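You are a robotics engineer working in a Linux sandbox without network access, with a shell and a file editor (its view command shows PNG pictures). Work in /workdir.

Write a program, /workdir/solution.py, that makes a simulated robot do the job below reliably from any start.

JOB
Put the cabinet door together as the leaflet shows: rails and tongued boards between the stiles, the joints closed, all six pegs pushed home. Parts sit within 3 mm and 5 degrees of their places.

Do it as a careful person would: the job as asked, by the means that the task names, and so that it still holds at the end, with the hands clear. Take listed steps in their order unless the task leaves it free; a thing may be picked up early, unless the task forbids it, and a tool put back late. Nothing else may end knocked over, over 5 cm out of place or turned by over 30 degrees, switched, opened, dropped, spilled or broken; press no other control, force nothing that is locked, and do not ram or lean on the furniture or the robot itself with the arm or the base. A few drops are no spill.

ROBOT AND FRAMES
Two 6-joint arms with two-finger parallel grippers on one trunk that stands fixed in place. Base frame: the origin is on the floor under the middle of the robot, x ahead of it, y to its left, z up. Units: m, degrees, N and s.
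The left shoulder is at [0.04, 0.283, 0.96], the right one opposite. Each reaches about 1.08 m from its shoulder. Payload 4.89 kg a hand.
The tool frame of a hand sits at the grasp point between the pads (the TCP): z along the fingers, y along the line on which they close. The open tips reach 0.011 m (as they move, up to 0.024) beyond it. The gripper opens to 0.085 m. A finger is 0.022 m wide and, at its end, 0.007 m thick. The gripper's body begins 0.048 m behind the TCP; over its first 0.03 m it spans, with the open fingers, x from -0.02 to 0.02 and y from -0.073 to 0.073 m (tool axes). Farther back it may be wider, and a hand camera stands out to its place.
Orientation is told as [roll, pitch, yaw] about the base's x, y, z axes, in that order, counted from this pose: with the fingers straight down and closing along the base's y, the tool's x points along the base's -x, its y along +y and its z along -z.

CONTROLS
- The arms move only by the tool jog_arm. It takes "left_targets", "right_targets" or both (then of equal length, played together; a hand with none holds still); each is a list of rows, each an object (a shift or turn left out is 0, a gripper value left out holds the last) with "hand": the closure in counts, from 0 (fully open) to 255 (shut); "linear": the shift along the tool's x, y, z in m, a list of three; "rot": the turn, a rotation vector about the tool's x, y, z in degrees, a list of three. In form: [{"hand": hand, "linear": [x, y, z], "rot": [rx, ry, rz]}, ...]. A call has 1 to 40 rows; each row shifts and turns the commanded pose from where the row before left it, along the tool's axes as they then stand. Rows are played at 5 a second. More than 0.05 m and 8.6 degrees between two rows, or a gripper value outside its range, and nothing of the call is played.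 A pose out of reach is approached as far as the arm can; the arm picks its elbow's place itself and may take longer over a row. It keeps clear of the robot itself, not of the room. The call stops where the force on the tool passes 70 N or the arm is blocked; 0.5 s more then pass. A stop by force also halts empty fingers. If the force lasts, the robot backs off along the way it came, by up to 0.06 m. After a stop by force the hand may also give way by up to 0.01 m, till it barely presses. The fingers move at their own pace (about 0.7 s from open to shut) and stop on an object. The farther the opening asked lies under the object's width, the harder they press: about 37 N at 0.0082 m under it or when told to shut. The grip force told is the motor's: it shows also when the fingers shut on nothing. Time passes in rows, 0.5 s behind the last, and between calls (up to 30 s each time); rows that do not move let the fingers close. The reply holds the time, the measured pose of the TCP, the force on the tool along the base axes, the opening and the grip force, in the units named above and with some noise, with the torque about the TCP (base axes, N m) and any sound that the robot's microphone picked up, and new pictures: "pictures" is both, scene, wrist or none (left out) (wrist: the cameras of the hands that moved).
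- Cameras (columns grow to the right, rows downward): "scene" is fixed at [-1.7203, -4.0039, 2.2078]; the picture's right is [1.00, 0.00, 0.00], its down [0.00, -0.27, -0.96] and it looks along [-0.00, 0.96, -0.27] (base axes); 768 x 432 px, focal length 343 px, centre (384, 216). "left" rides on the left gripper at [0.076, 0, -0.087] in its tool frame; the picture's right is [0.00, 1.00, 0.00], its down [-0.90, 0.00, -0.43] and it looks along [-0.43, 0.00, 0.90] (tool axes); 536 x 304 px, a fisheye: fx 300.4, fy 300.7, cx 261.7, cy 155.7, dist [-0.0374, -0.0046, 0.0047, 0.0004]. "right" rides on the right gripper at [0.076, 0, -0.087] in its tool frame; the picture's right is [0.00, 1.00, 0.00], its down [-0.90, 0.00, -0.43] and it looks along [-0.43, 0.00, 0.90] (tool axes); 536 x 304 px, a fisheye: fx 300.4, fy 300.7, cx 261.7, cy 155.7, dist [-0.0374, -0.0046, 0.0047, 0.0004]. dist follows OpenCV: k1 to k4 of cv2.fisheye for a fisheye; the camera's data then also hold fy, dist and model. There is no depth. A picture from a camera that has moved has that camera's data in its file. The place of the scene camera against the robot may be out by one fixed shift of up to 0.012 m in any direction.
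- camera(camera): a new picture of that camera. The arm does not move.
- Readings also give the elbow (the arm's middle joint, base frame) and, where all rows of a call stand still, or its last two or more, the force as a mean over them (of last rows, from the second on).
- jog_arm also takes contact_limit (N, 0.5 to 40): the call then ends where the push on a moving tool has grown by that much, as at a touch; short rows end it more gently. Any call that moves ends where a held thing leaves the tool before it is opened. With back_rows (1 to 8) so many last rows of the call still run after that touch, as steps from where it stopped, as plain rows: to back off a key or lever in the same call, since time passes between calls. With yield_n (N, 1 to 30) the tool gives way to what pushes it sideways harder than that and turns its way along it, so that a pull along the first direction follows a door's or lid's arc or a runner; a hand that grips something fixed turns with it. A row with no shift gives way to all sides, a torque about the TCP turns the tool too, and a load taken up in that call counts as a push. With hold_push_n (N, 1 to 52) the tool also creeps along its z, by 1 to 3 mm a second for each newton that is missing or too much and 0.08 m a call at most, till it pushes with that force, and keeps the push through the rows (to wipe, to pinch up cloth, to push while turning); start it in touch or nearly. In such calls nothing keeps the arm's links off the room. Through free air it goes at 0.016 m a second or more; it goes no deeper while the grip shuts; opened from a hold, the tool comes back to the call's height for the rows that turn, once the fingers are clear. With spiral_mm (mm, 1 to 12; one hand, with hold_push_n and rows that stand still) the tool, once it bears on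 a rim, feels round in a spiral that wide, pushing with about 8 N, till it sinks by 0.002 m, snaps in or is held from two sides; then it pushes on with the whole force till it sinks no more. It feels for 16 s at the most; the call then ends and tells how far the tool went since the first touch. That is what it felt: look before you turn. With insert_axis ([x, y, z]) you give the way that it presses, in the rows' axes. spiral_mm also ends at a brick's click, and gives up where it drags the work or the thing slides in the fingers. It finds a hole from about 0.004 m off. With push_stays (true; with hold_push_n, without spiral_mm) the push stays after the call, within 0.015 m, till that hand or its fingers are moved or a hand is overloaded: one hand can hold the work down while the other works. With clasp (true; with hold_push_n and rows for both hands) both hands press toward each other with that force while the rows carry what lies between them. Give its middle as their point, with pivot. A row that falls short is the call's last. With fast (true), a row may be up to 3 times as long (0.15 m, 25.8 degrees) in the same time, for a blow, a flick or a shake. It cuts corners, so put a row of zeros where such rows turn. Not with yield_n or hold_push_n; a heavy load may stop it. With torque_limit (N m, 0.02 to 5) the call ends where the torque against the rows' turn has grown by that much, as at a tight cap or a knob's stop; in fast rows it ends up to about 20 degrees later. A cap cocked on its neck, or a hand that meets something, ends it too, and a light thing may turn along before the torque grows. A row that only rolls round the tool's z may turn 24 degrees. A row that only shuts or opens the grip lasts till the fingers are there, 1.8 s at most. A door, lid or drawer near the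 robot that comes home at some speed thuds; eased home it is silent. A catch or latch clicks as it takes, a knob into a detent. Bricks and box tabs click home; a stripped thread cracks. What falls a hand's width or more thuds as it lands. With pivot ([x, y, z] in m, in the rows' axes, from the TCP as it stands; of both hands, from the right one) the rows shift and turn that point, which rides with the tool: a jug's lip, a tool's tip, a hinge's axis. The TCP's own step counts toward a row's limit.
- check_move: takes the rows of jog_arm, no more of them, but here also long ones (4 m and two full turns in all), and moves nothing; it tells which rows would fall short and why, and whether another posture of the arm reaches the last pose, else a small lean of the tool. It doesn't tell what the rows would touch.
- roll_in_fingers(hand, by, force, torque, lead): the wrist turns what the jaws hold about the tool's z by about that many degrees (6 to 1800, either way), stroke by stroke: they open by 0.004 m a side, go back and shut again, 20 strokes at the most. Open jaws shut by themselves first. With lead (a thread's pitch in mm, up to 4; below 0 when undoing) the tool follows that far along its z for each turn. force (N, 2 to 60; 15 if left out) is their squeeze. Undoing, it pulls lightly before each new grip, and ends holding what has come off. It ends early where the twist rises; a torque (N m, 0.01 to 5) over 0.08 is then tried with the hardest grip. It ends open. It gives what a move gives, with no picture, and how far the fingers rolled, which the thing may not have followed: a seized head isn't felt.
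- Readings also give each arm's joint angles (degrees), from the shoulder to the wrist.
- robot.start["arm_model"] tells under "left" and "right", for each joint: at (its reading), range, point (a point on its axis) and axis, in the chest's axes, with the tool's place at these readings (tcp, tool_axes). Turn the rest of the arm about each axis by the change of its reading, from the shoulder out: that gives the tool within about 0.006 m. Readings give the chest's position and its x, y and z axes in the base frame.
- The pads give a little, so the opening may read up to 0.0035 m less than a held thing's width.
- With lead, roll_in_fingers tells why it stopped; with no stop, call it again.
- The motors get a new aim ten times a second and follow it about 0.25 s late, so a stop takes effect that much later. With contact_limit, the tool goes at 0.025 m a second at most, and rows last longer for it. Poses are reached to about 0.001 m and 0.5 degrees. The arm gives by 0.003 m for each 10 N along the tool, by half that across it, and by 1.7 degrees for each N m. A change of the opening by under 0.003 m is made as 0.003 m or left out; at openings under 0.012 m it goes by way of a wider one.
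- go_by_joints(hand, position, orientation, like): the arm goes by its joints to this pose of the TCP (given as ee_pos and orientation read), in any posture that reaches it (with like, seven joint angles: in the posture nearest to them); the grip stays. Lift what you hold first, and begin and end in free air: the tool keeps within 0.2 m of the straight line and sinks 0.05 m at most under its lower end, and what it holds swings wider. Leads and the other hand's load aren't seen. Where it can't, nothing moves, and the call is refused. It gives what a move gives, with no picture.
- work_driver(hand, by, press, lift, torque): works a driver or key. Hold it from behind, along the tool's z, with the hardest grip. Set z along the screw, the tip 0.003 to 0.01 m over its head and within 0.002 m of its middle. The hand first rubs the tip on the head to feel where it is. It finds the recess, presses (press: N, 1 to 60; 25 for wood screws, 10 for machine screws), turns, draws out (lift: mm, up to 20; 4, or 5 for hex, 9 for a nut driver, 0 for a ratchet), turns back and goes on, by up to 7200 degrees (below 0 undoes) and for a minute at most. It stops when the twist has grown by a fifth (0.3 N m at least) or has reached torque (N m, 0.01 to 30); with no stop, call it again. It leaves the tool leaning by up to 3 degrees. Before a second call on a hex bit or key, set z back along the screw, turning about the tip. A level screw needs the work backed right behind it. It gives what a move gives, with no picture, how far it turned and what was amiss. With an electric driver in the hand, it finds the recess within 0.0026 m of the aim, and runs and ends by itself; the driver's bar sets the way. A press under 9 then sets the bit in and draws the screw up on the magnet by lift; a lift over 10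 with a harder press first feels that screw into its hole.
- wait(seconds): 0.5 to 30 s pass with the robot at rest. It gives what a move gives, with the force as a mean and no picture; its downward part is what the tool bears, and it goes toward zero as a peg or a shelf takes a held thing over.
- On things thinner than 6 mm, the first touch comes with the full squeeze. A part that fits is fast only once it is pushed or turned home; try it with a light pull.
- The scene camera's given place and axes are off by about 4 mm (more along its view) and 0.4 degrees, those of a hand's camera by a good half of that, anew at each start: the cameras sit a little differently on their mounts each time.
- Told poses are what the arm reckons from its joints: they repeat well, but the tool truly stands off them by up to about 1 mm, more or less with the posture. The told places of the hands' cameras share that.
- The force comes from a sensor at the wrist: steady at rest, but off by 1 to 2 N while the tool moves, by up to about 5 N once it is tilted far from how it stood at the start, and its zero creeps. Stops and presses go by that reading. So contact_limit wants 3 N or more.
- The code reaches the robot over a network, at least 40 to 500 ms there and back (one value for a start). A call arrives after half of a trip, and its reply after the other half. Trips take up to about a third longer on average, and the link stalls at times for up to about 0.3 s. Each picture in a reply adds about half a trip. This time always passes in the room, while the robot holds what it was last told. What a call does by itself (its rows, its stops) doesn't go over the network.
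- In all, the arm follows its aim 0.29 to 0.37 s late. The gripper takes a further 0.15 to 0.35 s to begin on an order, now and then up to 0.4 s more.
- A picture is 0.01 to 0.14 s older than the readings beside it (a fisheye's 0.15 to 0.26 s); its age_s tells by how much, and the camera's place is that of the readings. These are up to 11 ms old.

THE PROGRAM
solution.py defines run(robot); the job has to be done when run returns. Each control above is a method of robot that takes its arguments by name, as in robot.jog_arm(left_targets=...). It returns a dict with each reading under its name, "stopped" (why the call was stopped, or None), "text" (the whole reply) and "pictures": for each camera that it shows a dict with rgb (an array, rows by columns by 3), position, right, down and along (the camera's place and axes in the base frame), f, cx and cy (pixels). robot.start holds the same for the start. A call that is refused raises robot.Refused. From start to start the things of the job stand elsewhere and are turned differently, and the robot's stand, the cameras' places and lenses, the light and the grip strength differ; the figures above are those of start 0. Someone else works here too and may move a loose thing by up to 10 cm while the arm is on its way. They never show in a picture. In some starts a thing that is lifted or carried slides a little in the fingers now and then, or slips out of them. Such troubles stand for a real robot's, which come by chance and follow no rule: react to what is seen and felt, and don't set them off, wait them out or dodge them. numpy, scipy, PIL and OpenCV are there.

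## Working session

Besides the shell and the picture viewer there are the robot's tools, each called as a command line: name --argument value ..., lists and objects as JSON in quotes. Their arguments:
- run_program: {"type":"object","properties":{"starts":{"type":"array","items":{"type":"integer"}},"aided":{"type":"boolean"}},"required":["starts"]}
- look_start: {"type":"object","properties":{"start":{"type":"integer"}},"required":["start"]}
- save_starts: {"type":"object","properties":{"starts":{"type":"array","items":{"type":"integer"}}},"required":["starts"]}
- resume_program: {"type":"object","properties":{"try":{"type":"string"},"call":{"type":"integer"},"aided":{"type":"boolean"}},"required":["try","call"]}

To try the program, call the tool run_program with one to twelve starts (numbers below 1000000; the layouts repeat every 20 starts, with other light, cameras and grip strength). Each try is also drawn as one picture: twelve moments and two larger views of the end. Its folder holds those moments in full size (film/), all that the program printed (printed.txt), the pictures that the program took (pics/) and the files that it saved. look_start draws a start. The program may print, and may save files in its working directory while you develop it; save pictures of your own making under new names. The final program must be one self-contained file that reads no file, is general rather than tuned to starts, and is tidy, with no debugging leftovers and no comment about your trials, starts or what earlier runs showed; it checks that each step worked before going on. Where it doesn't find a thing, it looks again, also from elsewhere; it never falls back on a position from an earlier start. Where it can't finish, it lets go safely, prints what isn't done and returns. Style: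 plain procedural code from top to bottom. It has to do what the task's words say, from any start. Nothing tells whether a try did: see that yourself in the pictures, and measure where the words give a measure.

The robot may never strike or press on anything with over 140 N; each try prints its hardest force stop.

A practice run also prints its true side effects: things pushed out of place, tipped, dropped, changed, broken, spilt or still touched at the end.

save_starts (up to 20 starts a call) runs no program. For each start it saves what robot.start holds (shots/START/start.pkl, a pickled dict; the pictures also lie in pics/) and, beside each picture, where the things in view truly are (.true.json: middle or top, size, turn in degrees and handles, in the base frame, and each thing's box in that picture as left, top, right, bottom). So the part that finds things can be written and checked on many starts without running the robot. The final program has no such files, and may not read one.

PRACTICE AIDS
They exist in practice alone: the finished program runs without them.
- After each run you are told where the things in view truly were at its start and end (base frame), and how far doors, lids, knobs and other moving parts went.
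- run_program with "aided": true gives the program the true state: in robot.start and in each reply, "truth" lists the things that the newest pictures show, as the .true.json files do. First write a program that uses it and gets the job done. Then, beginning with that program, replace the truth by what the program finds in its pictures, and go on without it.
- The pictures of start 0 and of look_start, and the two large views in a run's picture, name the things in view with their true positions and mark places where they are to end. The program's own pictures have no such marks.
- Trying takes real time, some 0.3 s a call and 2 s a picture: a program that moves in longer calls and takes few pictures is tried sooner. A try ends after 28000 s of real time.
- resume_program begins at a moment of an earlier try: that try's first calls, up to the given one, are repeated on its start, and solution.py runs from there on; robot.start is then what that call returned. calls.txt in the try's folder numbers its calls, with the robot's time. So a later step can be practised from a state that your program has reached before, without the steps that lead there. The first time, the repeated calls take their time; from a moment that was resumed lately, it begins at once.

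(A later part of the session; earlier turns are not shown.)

```bash
cd /workdir && cat src/30_route.py src/50_handle.py src/70_pegs.py src/90_run.py
```

```text
# ---------------------------------------------------------------- ways through the air

HOVER = 0.075
MAP_CORNER, MAP_SHAPE, TALL = np.array([-0.6, -1.4]), (2200, 2800), 255


def map_cells(points):
    """The cells, a millimetre wide, of the maps of the room."""
    cells = np.clip((points[..., :2] - MAP_CORNER) * 1000, 0, np.array(MAP_SHAPE) - 1).astype(np.int32)
    return cells[..., 0], cells[..., 1]


def paint(room, points, value):
    x, y = map_cells(points)
    cv2.fillConvexPoly(room, cv2.convexHull(np.stack([y, x], -1)), value)


def height_map(parts):
    """How high (mm) these parts, and the things that don't belong to the job, stand on the bench."""
    heights = S.obstacles.copy()
    solids = [to_world(part.pose, box_corners(grown(box, 0.001, 0.001))) for part in parts for box in part.boxes]
    for corners in sorted(solids, key=lambda solid: solid[:, 2].max()):
        paint(heights, corners, round((corners[:, 2].max() - S.bench) * 1000))
    return heights


def clearance(frames, points, heights):
    """How far the lowest of these points of the tool stays above the things on the bench."""
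    world = transform(frames, points)
    return (world[..., 2] - S.bench - heights[map_cells(world)] / 1000).min(-1)


def route(hand, start, end, points, heights, gap=0.025):
    """Poses that lead up, across with a gap over all things, and down; None if there is no such way.

    Where the straight way is barred, the tool makes its turn nearer to its arm.
    """
    middle = (start[:3, 3] + end[:3, 3]) / 2
    inward = [S.hub - middle] + [(home(hand)[:3, 3] - middle) * share for share in (0.3, 0.6)]
    detours = [[make_frame(middle + way * [1, 1, 0], frame[:3, :3]) for frame in (start, end)] for way in inward]
    for detour in [[]] + detours:
        corners = [start, *detour, end]
        across = np.array([start] + [f for a, b in zip(corners, corners[1:]) for f in line(hand, a, b, 0.015)])
        level = (across[:, 2, 3] - clearance(across, points, heights)).max() + gap
        corners = [start] + [shifted(frame, max(level - frame[2, 3], 0) * UP) for frame in corners] + [end]
        frames = []
        for a, b in zip(corners, corners[1:]):
            if not np.allclose(a, b):
                frames += line(hand, a, b) + [b]
        frames.append(end)
        if level < S.bench + 0.2 and slack(hand, np.array(frames)).min() > min(slack(hand, start), 0) - 0.004:
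            return frames
    return None


def home(hand):
    """Where a hand waits, out of the other's way."""
    x, y, _ = ARM_BASE[hand] + turn(S.ahead) @ [0.42, -0.05 * SIDE[hand], 0]
    return tool_frame([x, y, S.bench + 0.26], S.ahead)


def way_to(hand, target):
    stand_back(hand)
    held = S.held[hand]
    points, heights = (held.points, height_map(parts_but(held.part))) if held else (hand_points(OPEN), height_map(S.parts))
    frames = route(hand, S.aim[hand], target, points, heights)
    if frames is None:
        raise Trouble(f"there is no way for the {hand} hand")
    return frames


def follow(hand, frames, width):
    held = S.held[hand]
    arrived = move(hand, frames, None if held else width)
    if held and not holds(hand):
        raise Trouble(f"the {held.part.kind} slipped out of the fingers")
    if not arrived:
        raise Trouble(f"the {hand} hand did not get through")
    refine_aim(hand)


def travel(hand, target, width=OPEN, alone=True):
    """Takes a hand through the air, with what it holds. The other one goes home first, unless both work together and have room."""
    frames, other = way_to(hand, target), [S.aim[OTHER[hand]]]
    if alone or arm_gap(hand, frames, other) < min(arm_gap(hand, [S.aim[hand]], other), 0.003):
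        park(OTHER[hand])
    follow(hand, frames + [target], width)


def stand_back(hand):
    """If the hand stands at the door, it makes up for what it has given way, and then comes off."""
    if S.backing and S.backing.hand == hand:
        frame, clear, S.backing = S.backing.frame, shifted(S.backing.frame, S.backing.retreat), None
        move(hand, line(hand, S.aim[hand], frame, 0.003) + [frame, frame, clear, clear]
             + line(hand, clear, shifted(clear, HOVER * UP), 0.025))


def park(hand):
    if np.linalg.norm((S.aim[hand] - home(hand))[:3, 3]) > 0.03:
        follow(hand, way_to(hand, home(hand)), OPEN)


# ---------------------------------------------------------------- moving loose parts

TIP_GAP = 0.0035
CARRY_GRIPS = {"rail": (0, -0.02, 0.02, -0.04, 0.04), "board": (0, -0.02, 0.02, -0.04, 0.04),
               "plain stile": (0, -0.018, 0.018, -0.035, 0.035), "knobbed stile": (0.005, -0.015, 0.025, -0.03)}
PEG_LEANS = {"peg": (0, 40, -50), "crosswise peg": (0, 12, -12)}


def footprint(kind, along=0.0, across=0.0):
    length, width, _ = SIZE[kind]
    return grown(((-length / 2, -width / 2, 0), (length / 2, width / 2, 0)), along, across)


def elbow_room(kind, pose):
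    """Points all over the place that a part and the fingers at it take up."""
    return to_world(pose, box_points(footprint(kind, 0.012, 0.026), 0.008))


def reaches(hand, frames):
    """Whether the hand gets to these poses, and to the places above them from which it comes."""
    return (slack(hand, frames) > 0) & (slack(hand, shifted(frames, HOVER * UP)) > 0)


@functools.lru_cache
def grasps_of(kind, offsets, rises):
    """Poses of the tool, in a part's frame, that take it across its width, and how awkward each is."""
    frames, costs, width = [], [], SIZE[kind][1]
    leans = PEG_LEANS.get(kind, (0, 8, -8, 16, -16, 24, -24, 32, -32))
    for offset, rise, lean, yaw in itertools.product(offsets, rises, np.radians(leans), (0, np.pi)):
        frame = tool_frame(np.zeros(3), yaw, lean)
        tip_height = TIP_GAP + rise + FINGER_HALF * abs(np.sin(lean))
        frame[:3, 3] = [offset, 0, 0.013] + frame[:3, 2] * ((0.013 - tip_height) / np.cos(lean) - finger_reach(width))
        frames.append(frame)
        costs.append(abs(offset - offsets[0]) / 0.025 + rise / 0.005 + abs(lean) / (10 * DEGREE))
    alone, frames = new_part(kind, (0, 0, 0)), np.array(frames)
    free = clearance(part_frame(alone.pose) @ frames, hand_points(width + 0.014), height_map([alone])) > 0.002
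    return frames[free], np.array(costs)[free]


def openings_at(hand, kind, pose, grasps, heights):
    """For each grasp, the opening with which the hand gets at a part in this pose, or 0."""
    frames = part_frame(pose) @ grasps
    fits, widths = reaches(hand, frames), np.zeros(len(frames))
    fits[fits] = clearance(shifted(frames[fits], HOVER * UP), hand_points(OPEN), heights) > 0
    for width in SIZE[kind][1] + np.array([0.009, 0.015, 0.024]):
        fits[fits] = clearance(frames[fits], hand_points(width), heights) > 0.002
        widths[fits] = width
    return widths


def best_grasp(part, start, goals, heights, hands=HANDS, offsets=None, rise=0.0, known=None):
    """The handiest grasp that serves both at the start and at one of the goals, or None.

    rise sets the finger tips higher than usual. known holds the openings at poses that have been tried before.
    """
    rises = (0, 0.005) if propped(part) and part in S.parts else (rise,)
    grasps, costs = grasps_of(part.kind, offsets or CARRY_GRIPS[part.kind], rises)
    best, known = None, {} if known is None else known
    for hand, goal in itertools.product(hands, goals):
        for pose in (start, goal):
            if (hand, *pose) not in known:
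                known[(hand, *pose)] = openings_at(hand, part.kind, pose, grasps, heights)
            if not known[(hand, *pose)].any():
                break
        else:
            total = costs.copy()
            for pose in (start, goal):
                frames, widths = part_frame(pose) @ grasps, known[(hand, *pose)]
                total += np.where(widths > 0, 50 * (SIZE[part.kind][1] + 0.024 - widths), np.inf)
                total += 0.3 * np.abs(posture(hand, frames)[3]) - 30 * np.minimum(slack(hand, frames), 0.03)
            i = total.argmin()
            if total[i] < (best.cost if best else np.inf):
                best = SimpleNamespace(hand=hand, grasp=grasps[i], goal=np.array(goal), cost=total[i], action=carry,
                                       widths=(known[(hand, *start)][i], known[(hand, *goal)][i]))
    return best


def best_drag(part, goal, heights):
    """A way to draw a part along the bench with a finger tip on its top, or None."""
    if abs(wrap(goal[2] - part.pose[2])) > 1e-6:
        return None
    shift = np.array([*(goal[:2] - part.pose[:2]), 0])
    steps = np.linspace(0, 1, int(np.linalg.norm(shift) / 0.015) + 2)[:, None] * shift
    swept = to_world(part.pose, box_points(footprint(part.kind), 0.012)) + steps[1:, None]
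    if heights[map_cells(swept)].any():
        return None
    top, own = to_world(part.pose, [0, 0, SIZE[part.kind][2]]), height_map([part])
    for lean, hand, swivel in itertools.product(np.array([0, 15, 25, 35, 42, 48]) * DEGREE, HANDS, (0, np.pi / 2, -np.pi / 2)):
        toward = bearing(top - ARM_BASE[hand])
        frame = tip_pose(top, toward + swivel, lean, toward)
        frames = shifted(np.repeat([frame], len(steps), 0), steps)
        if (reaches(hand, frames).all() and clearance(frame, hand_points(SHUT), own) > -0.002
                and clearance(frames, hand_points(SHUT), heights).min() > 0.004):
            return SimpleNamespace(hand=hand, frame=shifted(frame, -top), goal=np.array(goal), action=drag)
    return None


def hover_over(part, hand, frame, alone=True):
    """Brings the hand over the pose at which it is to meet a part, and checks that the part still lies there."""
    before = part.pose
    travel(hand, shifted(frame, HOVER * UP), alone=alone)
    view = look_here(hand, part)
    moved = relative(before, part.pose)
    if np.hypot(*moved[:2]) > 0.008 or abs(moved[2]) > 4 * DEGREE:
        raise Trouble(f"the {part.kind} has moved")
    return view


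def close_in(hand, frame, width):
    """Lowers the fingers to a pose beside a part; backs off if they land on something."""
    set_fingers(hand, width)
    if not go(hand, frame, 0.005, contact_limit=7):
        go(hand, shifted(frame, HOVER * UP))
        raise Trouble("the fingers landed on something")


def let_go(hand, width):
    set_fingers(hand, width)
    S.held[hand] = None
    go(hand, shifted(S.aim[hand], HOVER * UP), 0.02)


def grip(part, plan, alone=True):
    """Takes hold of a part where it lies, and sees how it sits in the fingers."""
    hand, width = plan.hand, SIZE[part.kind][1]
    hover_over(part, hand, part_frame(part.pose) @ plan.grasp, alone)
    close_in(hand, part_frame(part.pose) @ plan.grasp, plan.widths[0])
    set_fingers(hand, SHUT)
    views = [take_view(hand)]
    fit(views, [part], known_parts(part), reaches=(0.007, 0.003, 0.002))
    if not -0.004 < opening(hand) - width < 0.002 or match(views, part, known_parts())[0] < POOR_MATCH:
        part.lost = True
        let_go(hand, plan.widths[0])
        raise Trouble(f"the {part.kind} is not in the fingers as it should be")
    pose = tool_pose(hand)
    pose[2, 3] = S.aim[hand][2, 3]
    take_hold(hand, part, np.linalg.inv(part_frame(part.pose)) @ pose)


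def lay_down(hand, pose, width):
    """Carries the held part to a pose and lets go of it, unless it lands on something. Tells whether it did let go."""
    part, target = S.held[hand].part, part_frame(pose) @ S.held[hand].grasp
    travel(hand, shifted(target, 0.025 * UP))
    go(hand, target, 0.003, contact_limit=9)
    if S.aim[hand][2, 3] - target[2, 3] > 0.008 and holds(hand):
        return False
    part.pose = pose
    let_go(hand, width)
    set_fingers(hand, OPEN)
    look_here(hand, part)
    return True


def carry(part, plan):
    """Lifts a part and lays it down at the plan's goal. If something is in the way, it goes back and that place is shunned."""
    grip(part, plan)
    if not lay_down(plan.hand, plan.goal, plan.widths[1]):
        lay_down(plan.hand, part.pose, plan.widths[0])
        paint(S.off_bench, to_world(plan.goal, box_corners(footprint(part.kind))), 1)
        S.scene = to_world(plan.goal, [0, 0, 0])
        raise Trouble(f"something lies where the {part.kind} should go")


def pose_in_hand(hand):
    frame = tool_pose(hand) @ np.linalg.inv(S.held[hand].grasp)
    return np.array([*frame[:2, 3], bearing(frame[:3, 0])])


def drag(part, plan):
    """Draws a part along the bench with a finger tip on its top."""
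    hand, lift = plan.hand, SIZE[part.kind][2] * UP
    hover_over(part, hand, shifted(plan.frame, centre_of(part) + lift))
    set_fingers(hand, SHUT)
    if not touch_down(hand, shifted(plan.frame, centre_of(part) + lift)):
        part.lost = True
        raise Trouble(f"the finger missed the {part.kind}")
    pressed = shifted(S.aim[hand], -0.002 * UP)
    drawn = shifted(pressed, [*(plan.goal[:2] - part.pose[:2]), 0])
    move(hand, [pressed] + line(hand, pressed, drawn, 0.008))
    part.pose = plan.goal
    go(hand, shifted(S.aim[hand], HOVER * UP), 0.02)
    set_fingers(hand, OPEN)
    look_here(hand, part)


def spots_for(part, barred, goal_yaw):
    """Poses at which a part would lie on the bench, with a margin to the barred cells of the map."""
    depths, sides = np.meshgrid(np.arange(-0.3, 0.3, 0.01), np.arange(-0.6, 0.6, 0.025))
    grid = S.middle + np.stack([depths, sides, 0 * sides], -1).reshape(-1, 3) @ turn(S.ahead).T
    barred = (barred > 0) | (S.off_bench > 0)
    grid, outline, spots = grid[~barred[map_cells(grid)]], box_points(footprint(part.kind, 0.012, 0.016), 0.02), []
    for yaw in (part.pose[2], *(goal_yaw + np.arange(12) * np.pi / 6)):
        free = ~barred[map_cells(grid[:, None] + outline @ turn(yaw).T)].any(1)
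        spots += [(x, y, yaw) for x, y, _ in grid[free]]
    return np.reshape(spots, (-1, 3))


def remoteness(spots):
    """How far these spots lie beyond the easy reach of the nearer arm."""
    distance = np.min([np.linalg.norm(spots[..., :2] - ARM_BASE[hand][:2], axis=-1) for hand in HANDS], axis=0)
    return np.maximum(distance - 0.86, 0)


def staging_move(part, goals, heights, known):
    """A move to a spot from which the part can be carried to a goal, or else to one within easier reach."""
    spots = spots_for(part, heights, goals[0][2])
    away = np.linalg.norm(spots[:, :2] - part.pose[:2], axis=1)
    costs = away + 0.5 * np.linalg.norm(spots[:, :2] - goals[0][:2], axis=1) + 3 * remoteness(spots)
    if not best_grasp(part, part.pose, [part.pose], heights, known=known):
        costs[spots[:, 2] != part.pose[2]] = np.inf
    spots = [spots[i] for i in np.argsort(costs)[:1500] if costs[i] < np.inf and away[i] > 0.015]
    for direct, spot in itertools.product((True, False), spots):
        if best_grasp(part, spot, goals if direct else [spot], heights, known=known):
            plan = best_grasp(part, part.pose, [spot], heights, known=known) or best_drag(part, spot, heights)
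            if plan:
                return plan
    return None


def set_aside(part, place):
    """Moves a loose part off a place, to where it stays out of the way for longest."""
    heights, goal_yaw = height_map(parts_but(part)), S.site[2] + (np.pi if part.kind.endswith("stile") else np.pi / 2)
    barred, needed = heights.copy(), np.zeros(MAP_SHAPE, np.uint8)
    paint(barred, place, TALL)
    for urgency, (kind, seat) in enumerate([step for step in S.steps if step[0] != "knobbed stile"][::-1]):
        for out in (0, FEEDS[kind].start):
            paint(needed, elbow_room(kind, compose(S.site, np.add(seat, (0, out, 0)))), 8 + urgency)
    spots, outline, known = spots_for(part, barred, goal_yaw), box_points(footprint(part.kind, 0.005, 0.005), 0.025), {}
    costs = np.array([0.06 * needed[map_cells(to_world(spot, outline))].max() for spot in spots])
    costs += 0.5 * np.linalg.norm(spots[:, :2] - part.pose[:2], axis=1) + 2 * remoteness(spots)
    costs += 0.03 * np.abs(wrap(spots[:, 2] - goal_yaw))
    for spot in spots[np.argsort(costs)]:
        plan = best_grasp(part, part.pose, [spot], heights, known=known) or best_drag(part, spot, heights)
        if plan:
            return plan.action(part, plan)
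    raise Trouble(f"no room to set the {part.kind} aside")


def bring(part, goals):
    """Lays a part down at one of these poses, which all take up the same place, after clearing that place."""
    place = elbow_room(part.kind, goals[0])
    for other in parts_but(part, S.door, *parts_of("peg block")):
        if covered([other], place).any():
            set_aside(other, place)
    for _ in range(4):
        heights, known = height_map(parts_but(part)), {}
        plan = best_grasp(part, part.pose, goals, heights, known=known)
        if plan:
            return carry(part, plan)
        plan = staging_move(part, goals, heights, known)
        if not plan:
            break
        plan.action(part, plan)
    raise Trouble(f"no way to bring the {part.kind} to its place")


# ---------------------------------------------------------------- pegs

PEG_HOLES = [(x, y) for y in (HOLE_Y, 0.164 - HOLE_Y) for x in JOINTS]
STILE_TOP, HOLE_DEPTH, PEG_OPENING = 0.022, 0.019, 0.021
# Where the tip of a peg feels for its hole, along the tool's x and y.
FEELING = np.array([(0, 0), (1.7, 0), (-1.7, 0), (0, 1.6), (0, -1.6), (2, 1.8), (-2, -1.8), (2, -1.8), (-2, 1.8),
                    (3.6, 0), (-3.6, 0), (5.5, 0), (-5.5, 0)]) / 1000


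def standing_pose(top, yaw):
    """The pose of a peg that stands with its top at this point."""
    x, y, z = top + PEG_WIDTH / 2 * heading(yaw) - PEG_LENGTH / 2 * UP
    return np.array([x, y, yaw, z - S.bench, -np.pi / 2, 0])


def peg_grasp(lean):
    """The tool's pose, in a peg's frame, that takes it by its top end with the fingers so far off its axis."""
    frame = tool_frame(np.zeros(3), 0, lean)
    frame[:3, 3] = -0.007 * UP - frame[:3, 2] * (finger_reach(PEG_WIDTH) - 0.006)
    return np.linalg.inv(part_frame(standing_pose(np.zeros(3), 0))) @ frame


def over_peg(hand, top, grasp):
    """The tool's pose at a standing peg, turned away from its arm."""
    return part_frame(standing_pose(top, bearing(top - ARM_BASE[hand]))) @ grasp


def slot_top(slot):
    return to_world(parts_of("peg block")[0].pose, [slot, 0, PEG_TOP_IN_BLOCK])


def hole_top(hole, depth):
    """Where the top of a peg is that sits so deep in a hole."""
    return to_world(S.door.pose, [*hole, STILE_TOP + PEG_LENGTH - depth])


def free_spot(hand):
    """A spot on the bench, with room all round it, that is near the door and handy for a hand."""
    barred = cv2.dilate(height_map(S.parts) | S.off_bench, np.ones((121, 121)))
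    spots = spots_for(new_part("peg", (0, 0, 0)), barred, 0)[:, :2]
    costs = np.linalg.norm(spots - S.hub[:2], axis=1) + 2 * np.linalg.norm(spots - ARM_BASE[hand][:2], axis=1)
    return np.array([*spots[costs.argmin()], S.bench])


def plan_peg(hole, tops):
    """The hand, the number of one of these standing pegs and the grasp with which it gets to a hole most nearly upright."""
    for lean in np.arange(0, 45, 5) * DEGREE:
        grasp, options = peg_grasp(lean), []
        for hand, (i, top) in itertools.product(HANDS, enumerate(tops)):
            frames = np.array([over_peg(hand, point, grasp) for point in (top, hole_top(hole, 0))])
            room = min(slack(hand, frames).min(), slack(hand, shifted(frames, HOVER * UP)).min())
            options.append((min(room, 0.03), -np.linalg.norm(top - hole_top(hole, 0)), hand, i))
        room, _, hand, i = max(options)
        if room > 0.008:
            return hand, i, grasp
    raise Trouble("no arm gets from the peg to the hole")


def nip(hand, width):
    """Shuts the fingers on the loose peg, and checks that they have it."""
    set_fingers(hand, SHUT)
    if abs(opening(hand) - SIZE[S.peg.kind][1]) > 0.003:
        let_go(hand, width)
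        raise Trouble("the fingers missed the peg")
    take_hold(hand, S.peg, np.linalg.inv(part_frame(S.peg.pose)) @ tool_pose(hand))


def take_peg(hand, top, grasp):
    """Takes a standing peg, over which the hand is, by its top. It counts as loose until it sits in a hole."""
    S.peg = new_part("peg", standing_pose(top, bearing(top - ARM_BASE[hand])))
    frame = part_frame(S.peg.pose) @ grasp
    close_in(hand, frame, PEG_OPENING)
    land(hand, frame)
    nip(hand, PEG_OPENING)


def put_peg(hand, pose):
    """Sets the held peg down on the bench."""
    target = part_frame(pose) @ S.held[hand].grasp
    travel(hand, shifted(target, 0.025 * UP))
    touch_down(hand, target)
    S.peg.pose = pose
    let_go(hand, SIZE[S.peg.kind][1] + 0.011)


def draw_peg(hole):
    """Draws a peg for this hole out of the block."""
    block, (hand, i, grasp) = parts_of("peg block")[0], plan_peg(hole, [slot_top(slot) for slot in S.slots])
    hover_over(block, hand, over_peg(hand, slot_top(S.slots[i]), grasp))
    del block.boxes[1 + i]
    take_peg(hand, slot_top(S.slots.pop(i)), grasp)
    follow(hand, line(hand, S.aim[hand], shifted(S.aim[hand], 0.02 * UP), 0.004), None)


def probe(hand, frame):
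    """Bears down lightly with the held peg from just over a pose, and tells how far below that pose it got."""
    go(hand, shifted(frame, 0.003 * UP), 0.006)
    land(hand, shifted(frame, 0.003 * UP))
    go(hand, shifted(frame, -0.0052 * UP), 0.002)
    depth = frame[2, 3] - tool_pose(hand)[2, 3]
    if depth < 0.0013:
        go(hand, shifted(frame, 0.003 * UP), 0.004)
    return depth


def start_peg(hand, hole):
    """Takes the held peg to a hole and sets it in as deep as the grip will push it.

    A touch beside the hole tells the height of the rim. If the peg then does not sink, it tries round about.
    If that fails too, the peg is set down, to be taken afresh.
    """
    grasp, beside = S.held[hand].grasp, (hole[0] - np.copysign(0.013, hole[0] + 0.01), hole[1])
    travel(hand, over_peg(hand, hole_top(hole, -0.03), grasp))
    relocate_door([take_view(hand)])
    over_hole = over_peg(hand, hole_top(hole, 0), grasp)
    if touch_down(hand, shifted(over_hole, hole_top(beside, 0) - hole_top(hole, 0))) and holds(hand):
        over_hole[2, 3] = tool_pose(hand)[2, 3]
        go(hand, shifted(S.aim[hand], 0.004 * UP))
        for x, y in FEELING:
            frame = shifted(over_hole, turn(bearing(over_hole[:3, 1])) @ [y, x, 0])
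            if holds(hand) and probe(hand, frame) >= 0.0013 and holds(hand):
                go(hand, shifted(frame, (0.002 - HOLE_DEPTH) * UP), 0.002, contact_limit=15)
                S.peg, S.peg_shift = None, (tool_pose(hand) - over_hole)[:3, 3] * [1, 1, 0]
                S.door.boxes.append(post(*hole, 0.006, STILE_TOP + PEG_LENGTH))
                go(hand, shifted(S.aim[hand], (tool_pose(hand) - S.aim[hand])[2, 3] * UP))
                return let_go(hand, PEG_OPENING)
    follow(hand, line(hand, S.aim[hand], shifted(S.aim[hand], 0.03 * UP), 0.006), None)
    spot = free_spot(hand)
    put_peg(hand, standing_pose(spot + PEG_LENGTH * UP, bearing(spot - ARM_BASE[hand])))
    raise Trouble("the peg did not find its hole")


def press_peg(hole, force):
    """Finds a peg's top with the shut finger tips, pushes straight down on it, and tells how deep it then sits."""
    top, options = hole_top(hole, 0) + S.peg_shift, []
    for lean, hand in itertools.product((0, 14, 22, 30), sorted(HANDS, key=lambda h: np.linalg.norm(top - S.aim[h][:3, 3]))):
        toward = bearing(top - ARM_BASE[hand])
        frame = tip_pose(top, toward, lean * DEGREE, toward)
        options.append((min(slack(hand, frame), slack(hand, shifted(frame, HOVER * UP)), 0.01), hand, frame))
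    _, hand, frame = max(options, key=lambda option: option[0])
    travel(hand, shifted(frame, 0.005 * UP), SHUT)
    idle, shift = tool_force(hand), np.zeros(3)
    go(hand, shifted(frame, -(HOLE_DEPTH + 0.005) * UP), 0.002, contact_limit=4)
    for _ in range(16):
        push, (*drift, height) = tool_force(hand) - idle, (tool_pose(hand) - frame)[:3, 3]
        if push[2] > force - 3 or height < -HOLE_DEPTH - 0.003 or np.hypot(*drift) > 0.0035:
            break
        shift[:2] += 0.00015 * push[:2] - 0.7 * np.array(drift)
        shift[2] = (S.aim[hand] - frame)[2, 3] - 0.0005 * min(force - push[2], 12)
        go(hand, shifted(frame, shift), 0.003)
    relaxed = shifted(frame, height * UP)
    move(hand, line(hand, S.aim[hand], relaxed, 0.006) + line(hand, relaxed, shifted(frame, 0.02 * UP), 0.01))
    return -height


# ---------------------------------------------------------------- the job

def set_peg(hole):
    """Puts a peg into a hole and pushes it home."""
    if S.peg_shift is None:
        if not any(S.held.values()):
            (fetch_peg if S.peg else draw_peg)(hole)
        start_peg(max(HANDS, key=holds), hole)
    depth = press_peg(hole, 50)
    if not -0.0008 < depth - HOLE_DEPTH < 0.0025:
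        relocate_door(views_of(hole_top(hole, PEG_LENGTH), 0.24))
        depth = press_peg(hole, 60)
    if depth < HOLE_DEPTH - 0.0025:
        raise Trouble("the peg is not home")
    S.peg_shift = None
    del S.door.boxes[-1]
    if depth > HOLE_DEPTH + 0.0025:
        S.peg = new_part("peg", compose(S.door.pose, (*hole, 0)))
        raise Trouble("the peg has come out of its hole")
    S.door.boxes.append(post(*hole, 0.006, STILE_TOP + PEG_LENGTH - depth))


def begin(robot):
    S.robot, S.reading = robot, robot.start
    S.bench, S.mount = 0.74, {hand: np.zeros(6) for hand in HANDS}
    S.aim, S.doubt, S.held, S.backing = {}, {}, {hand: None for hand in HANDS}, None
    for hand in HANDS:
        reset_aim(hand)
    S.ahead = bearing(S.aim["left"][:3, 3] + S.aim["right"][:3, 3])
    S.hub, S.middle = (depth * heading(S.ahead) + S.bench * UP for depth in (0.6, 0.82))
    S.obstacles = np.zeros(MAP_SHAPE, np.uint8)
    S.parts = [new_part(kind, (0, 0, 0)) for kind in COUNT for _ in range(COUNT[kind])]
    for part in S.parts:
        part.lost = True
    S.door = parts_of("plain stile")[0]
    S.steps = [(kind, seat) for kind in SEATS for seat in SEATS[kind]]
    S.slots, S.holes, S.peg, S.peg_shift = list(SLOTS), list(PEG_HOLES), None, None


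def free_hands(keep=()):
    """Notes what has slipped, sets down what is still held unless it is of a kind to keep, and takes the hands off the door."""
    for hand, held in S.held.items():
        if held and not (holds(hand) and held.part.kind in keep):
            held.part.pose, held.part.lost, held.part.fallen = pose_in_hand(hand), True, True
            if holds(hand):
                height = transform(S.aim[hand], held.points)[:, 2].min() - S.bench
                go(hand, shifted(S.aim[hand], -height * UP), 0.004, contact_limit=7)
                let_go(hand, opening(hand) + 0.01)
            S.held[hand] = None
        stand_back(hand)


def attempt(step, *details):
    """Does a step. After trouble it frees the hands, looks the place over, finds what is missing and tries again."""
    scene = None
    for tries_left in range(11, -1, -1):
        try:
            if scene is not None:
                free_hands(keep=["peg"])
                for part in S.parts:
                    if part.fallen:
                        lay_flat(part)
                update(views_of(scene, 0.3), S.parts)
            find_lost()
            return step(*details)
        except Trouble as trouble:
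            if not tries_left:
                raise
            print(f"{trouble}; trying again")
            scene = S.scene


def assemble():
    survey()
    choose_site()
    attempt(lay_stile)
    while S.steps:
        kind, seat = S.steps[0]
        attempt(fit_part, kind, seat)
        S.steps.pop(0)
        if kind == "board" and abs(seat[0]) < 0.07:
            attempt(square_rails)
    while S.holes:
        attempt(set_peg, S.holes[0])
        S.holes.pop(0)


def run(robot):
    begin(robot)
    try:
        assemble()
        print("The door is together, and all six pegs are home.")
    except (Trouble, robot.Refused) as trouble:
        kinds = [kind for kind, _ in S.steps] + ["peg"] * len(S.holes)
        print(f"Stopped: {trouble}. Not fitted:", ", ".join(f"{kinds.count(kind)} x {kind}" for kind in dict.fromkeys(kinds)))
        free_hands()
    for hand in HANDS:
        with contextlib.suppress(Trouble):
            park(hand)
```

```bash
cd /workdir && cat dev/lib.py dev/off.py dev/ed.py dev/build.py | cut -c1-200; cat dev/at.py | cut -c1-200
```

```text
import glob,sys,pickle,time,zlib
import numpy as np
src=''.join(open(f).read() for f in sorted(glob.glob('/workdir/src/*.py')))
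exec(compile(src,'all','exec'),globals())
np.set_printoptions(precision=4,suppress=True,linewidth=200)
def load(path):
    made={}
    def dec(v):
        if type(v) is tuple and len(v)==3 and type(v[0]) is str and v[0]=="__part__": return made.setdefault(v[1],Part(**v[2]))
        if type(v) is list: return [dec(x) for x in v]
        return v
    for k,v in pickle.loads(zlib.decompress(open(path,'rb').read())).items(): setattr(S,k,dec(v))
def draw(view,parts,sc=2,reach=0.002):
    im=cv2.resize(view.rgb.astype(np.uint8)[...,::-1].copy(),None,fx=sc,fy=sc,interpolation=cv2.INTER_CUBIC)
    cs,_=cv2.findContours(cv2.resize(1-view.clear,None,fx=sc,fy=sc),cv2.RETR_LIST,cv2.CHAIN_APPROX_NONE); cv2.drawContours(im,cs,-1,(255,128,0),1)
    for p in parts:
        pts,nr=visible_outline(view,p,parts)
        off,sl,f=find_edges(view,pts,nr,reach)
        for q,o,ff in zip(project(view,pts),off,f):
            cv2.circle(im,tuple(np.round((q+0.5)*sc-0.5).astype(int).tolist()),1,(0,255,0) if ff and abs(o)<1 else (0,0,255),-1)
    return im[::-1,::-1].copy()
def topview(views=None,half=0.65,step=0.0025):
    grid=plane_grid(S.middle,half,step,0)
    im=np.full(grid.shape,90,np.uint8) if views is None else np.clip(np.exp(np.nan_to_num(mosaic(views,grid)))-10,0,255).astype(np.uint8)[...,::-1].copy()
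    h=height_map(S.parts)[map_cells(grid)]
    for m,c in ((h==255,(0,0,255)),((h>0)&(h<255),(0,255,0)),(S.off_bench[map_cells(grid)]==0,(255,255,0))):
        cs,_=cv2.findContours(m.astype(np.uint8),cv2.RETR_LIST,cv2.CHAIN_APPROX_NONE); cv2.drawContours(im,cs,-1,c,1)
    return im.transpose(1,0,2)[::-1,::-1].copy()
import json
from PIL import Image
def picview(path,width=OPEN):
    j=json.load(open(path+'.json')); hand=path.split('_')[-1]
    j['rgb']=np.array(Image.open(path+'.png').convert('RGB'))
    A=np.array([j['right'],j['down'],j['along']])
    M=np.array([[0,1,0],[-0.9,0,-0.43],[-0.43,0,0.9]]); M/=np.linalg.norm(M,axis=1,keepdims=True)
    R=A.T@M
    frame=make_frame(np.array(j['position'])-R@CAMERA,R)
    return make_view(j,hand,frame,width)
import re
def cams(run):
    """[(call, stack, path)]"""
    fs=sorted(glob.glob(run+'/pics/*[ft|ht]t.png'),key=lambda f:int(f.split('/')[-1].split('_')[0])); fs=[f for f in fs if f.endswith(('left.png','right.png'))]
    ls=[l.split() for l in open(run+'/log.txt') if ' camera ' in l]
    return [(int(l[0]),l[1],f[:-4]) for l,f in zip(ls,fs[len(fs)-len(ls):])]
def rect(v,pose,x0,x1,y0,y1,step,z):
    xs=np.arange(x0,x1,step); ys=np.arange(y1,y0,-step)
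    g=to_world(pose,np.stack(np.broadcast_arrays(xs[None],ys[:,None],z),-1))
    u,w=np.moveaxis(project(v,g).astype(np.float32),-1,0)
    return cv2.remap(v.rgb[...,::-1].copy(),u,w,cv2.INTER_CUBIC).clip(0,255).astype(np.uint8)
# offline state for a run of the final file
exec(open('/workdir/dev/at.py').read())
def pics_of(run):
    run='/workdir/runs/'+run
    fs=sorted([f[:-4] for f in glob.glob(run+'/pics/*.png') if not f.endswith('scene.png') and not f.split('/')[-1].startswith('000')],key=lambda f:int(f.split('/')[-1].split('_')[0]))
    return dict(zip([int(l.split()[0]) for l in open(run+'/calls.txt') if 'camera' in l],fs))
def calibrate_run(run):
    P=pics_of(run); S.bench=0.74; S.mount={h:np.zeros(6) for h in HANDS}; S.obstacles=np.zeros(MAP_SHAPE,np.uint8)
    S.parts=[new_part(k,(0,0,0)) for k in COUNT for _ in range(COUNT[k])]
    for p in S.parts:p.lost=True
    S.door=S.parts[0]; views=[picview(P[c]) for c in list(P)[:14]]
    search(views[:8],np.array([0.82,-0.05,0.74]),0.65,least=0.1)
    fit(views[:8],known_parts(),calibrate=True,reaches=(0.007,0.005,0.004,0.003,0.002))
    fit(views,known_parts(),calibrate=True,reaches=(0.004,0.003,0.002,0.002))
    return P
def whole_door(pose,kinds=tuple(SEATS)):
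    S.door=new_part('plain stile',pose); S.parts=[S.door]+parts_of('peg block')
    for kind in kinds:
        for s in SEATS[kind]:
            p=new_part(kind,(0,0,0)); S.parts.append(p); join(p,s)
def full_state(run):
    P=calibrate_run(run); views=[picview(P[c]) for c in list(P)[:8]]
    S.ahead=0.0; S.middle=np.array([0.82,np.mean([p.pose[1] for p in S.parts[:2]]),0.74]); map_bench(views); choose_site()
    S.aim,S.doubt,S.held,S.backing={}, {}, {h:None for h in HANDS}, None
    S.steps=[(k,s) for k in SEATS for s in SEATS[k]]; S.slots,S.holes,S.peg,S.peg_shift=list(SLOTS),list(PEG_HOLES),None,None
    S.reading={}; return P
def save_state(path):
    ids={}
    def enc(v):
        if isinstance(v,Part): return ("__part__",ids.setdefault(id(v),len(ids)),dict(vars(v)))
        if type(v) is list: return [enc(x) for x in v]
        return v
    open(path,'wb').write(zlib.compress(pickle.dumps({k:enc(v) for k,v in vars(S).items()})))
def sub(f,a,b):
    f='/workdir/'+f; s=open(f).read(); assert s.count(a)==1,(f,a,s.count(a)); open(f,'w').write(s.replace(a,b))
def swap(f,name,new):
    """replace top-level def name by new text"""
    import re
    f='/workdir/'+f; s=open(f).read()
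    m=re.search(r'^(@[^\n]*\n)?def '+name+r'\(.*?(?=^\S|\Z)',s,re.S|re.M) if False else None
    lines=s.split('\n'); i=next(k for k,l in enumerate(lines) if l.startswith('def '+name+'(')); j=i+1
    while j<len(lines) and (lines[j]=='' or lines[j][0] in ' )'): j+=1
    lines[i:j]=(new.strip('\n').split('\n')+['','']) if new.strip() else []
    if j>=len(s.split('\n')) and new.strip(): lines.append('')
    open(f,'w').write('\n'.join(lines))
import sys,glob,base64,re
# build.py final | dev [experiment.py] [state.bin]
src=''.join(open(f).read() for f in sorted(glob.glob('/workdir/src/*.py')))
if sys.argv[1]!='final':
    src+=open('/workdir/dev/wrap.py').read()
    for a in sys.argv[2:]:
        if a.endswith('.py'): src+='\n'+open(a).read()
        else: src+=f"\n_BLOB={base64.b64encode(open(a,'rb').read())!r}\n_AT={int(re.search(r'state_([0-9]+)',a).group(1))}\n"
compile(src,'solution.py','exec')
open('/workdir/solution.py','w').write(src)
print(len(src.splitlines()),'lines')
# helpers: picture + logged pose for a match line
exec(open('/workdir/dev/lib.py').read())
import os
def state_before(run,n):
    if not [f for f in glob.glob(run+"/state_*.bin") if int(re.search(r"state_(\d+)",f).group(1))<=n]: return load(glob.glob({"038":"runs/027_start1/state_0533*","040":"runs/035_start128/state_0545*",
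    fs=[f for f in sorted(glob.glob(run+'/state_*.bin')) if int(re.search(r'state_(\d+)',f).group(1))<=n]
    load(fs[-1]); return fs[-1]
def calls_matching(run,pat):
    out=[];n=0
    for l in open(run+'/log.txt'):
        m=re.match(r'(\d+) ',l)
        if m:n=int(m.group(1))
        if re.search(pat,l): out.append((n,l.strip()))
    return out
def pic_at(run,n,width=OPEN):
    c=[c for c in cams(run) if c[0]<=n][-1]; return picview(c[2],width)
def pose_of(line):
    m=re.search(r'\[([-\d.]+), ([-\d.]+), ([-\d.]+)\]',line); x,y,a=map(float,m.groups()); return np.array([x,y,np.radians(a)])
def grid_im(ims,cols):
    ims=list(ims)
    while len(ims)%cols: ims.append(np.zeros_like(ims[0]))
    return np.vstack([np.hstack(ims[i:i+cols]) for i in range(0,len(ims),cols)])
```

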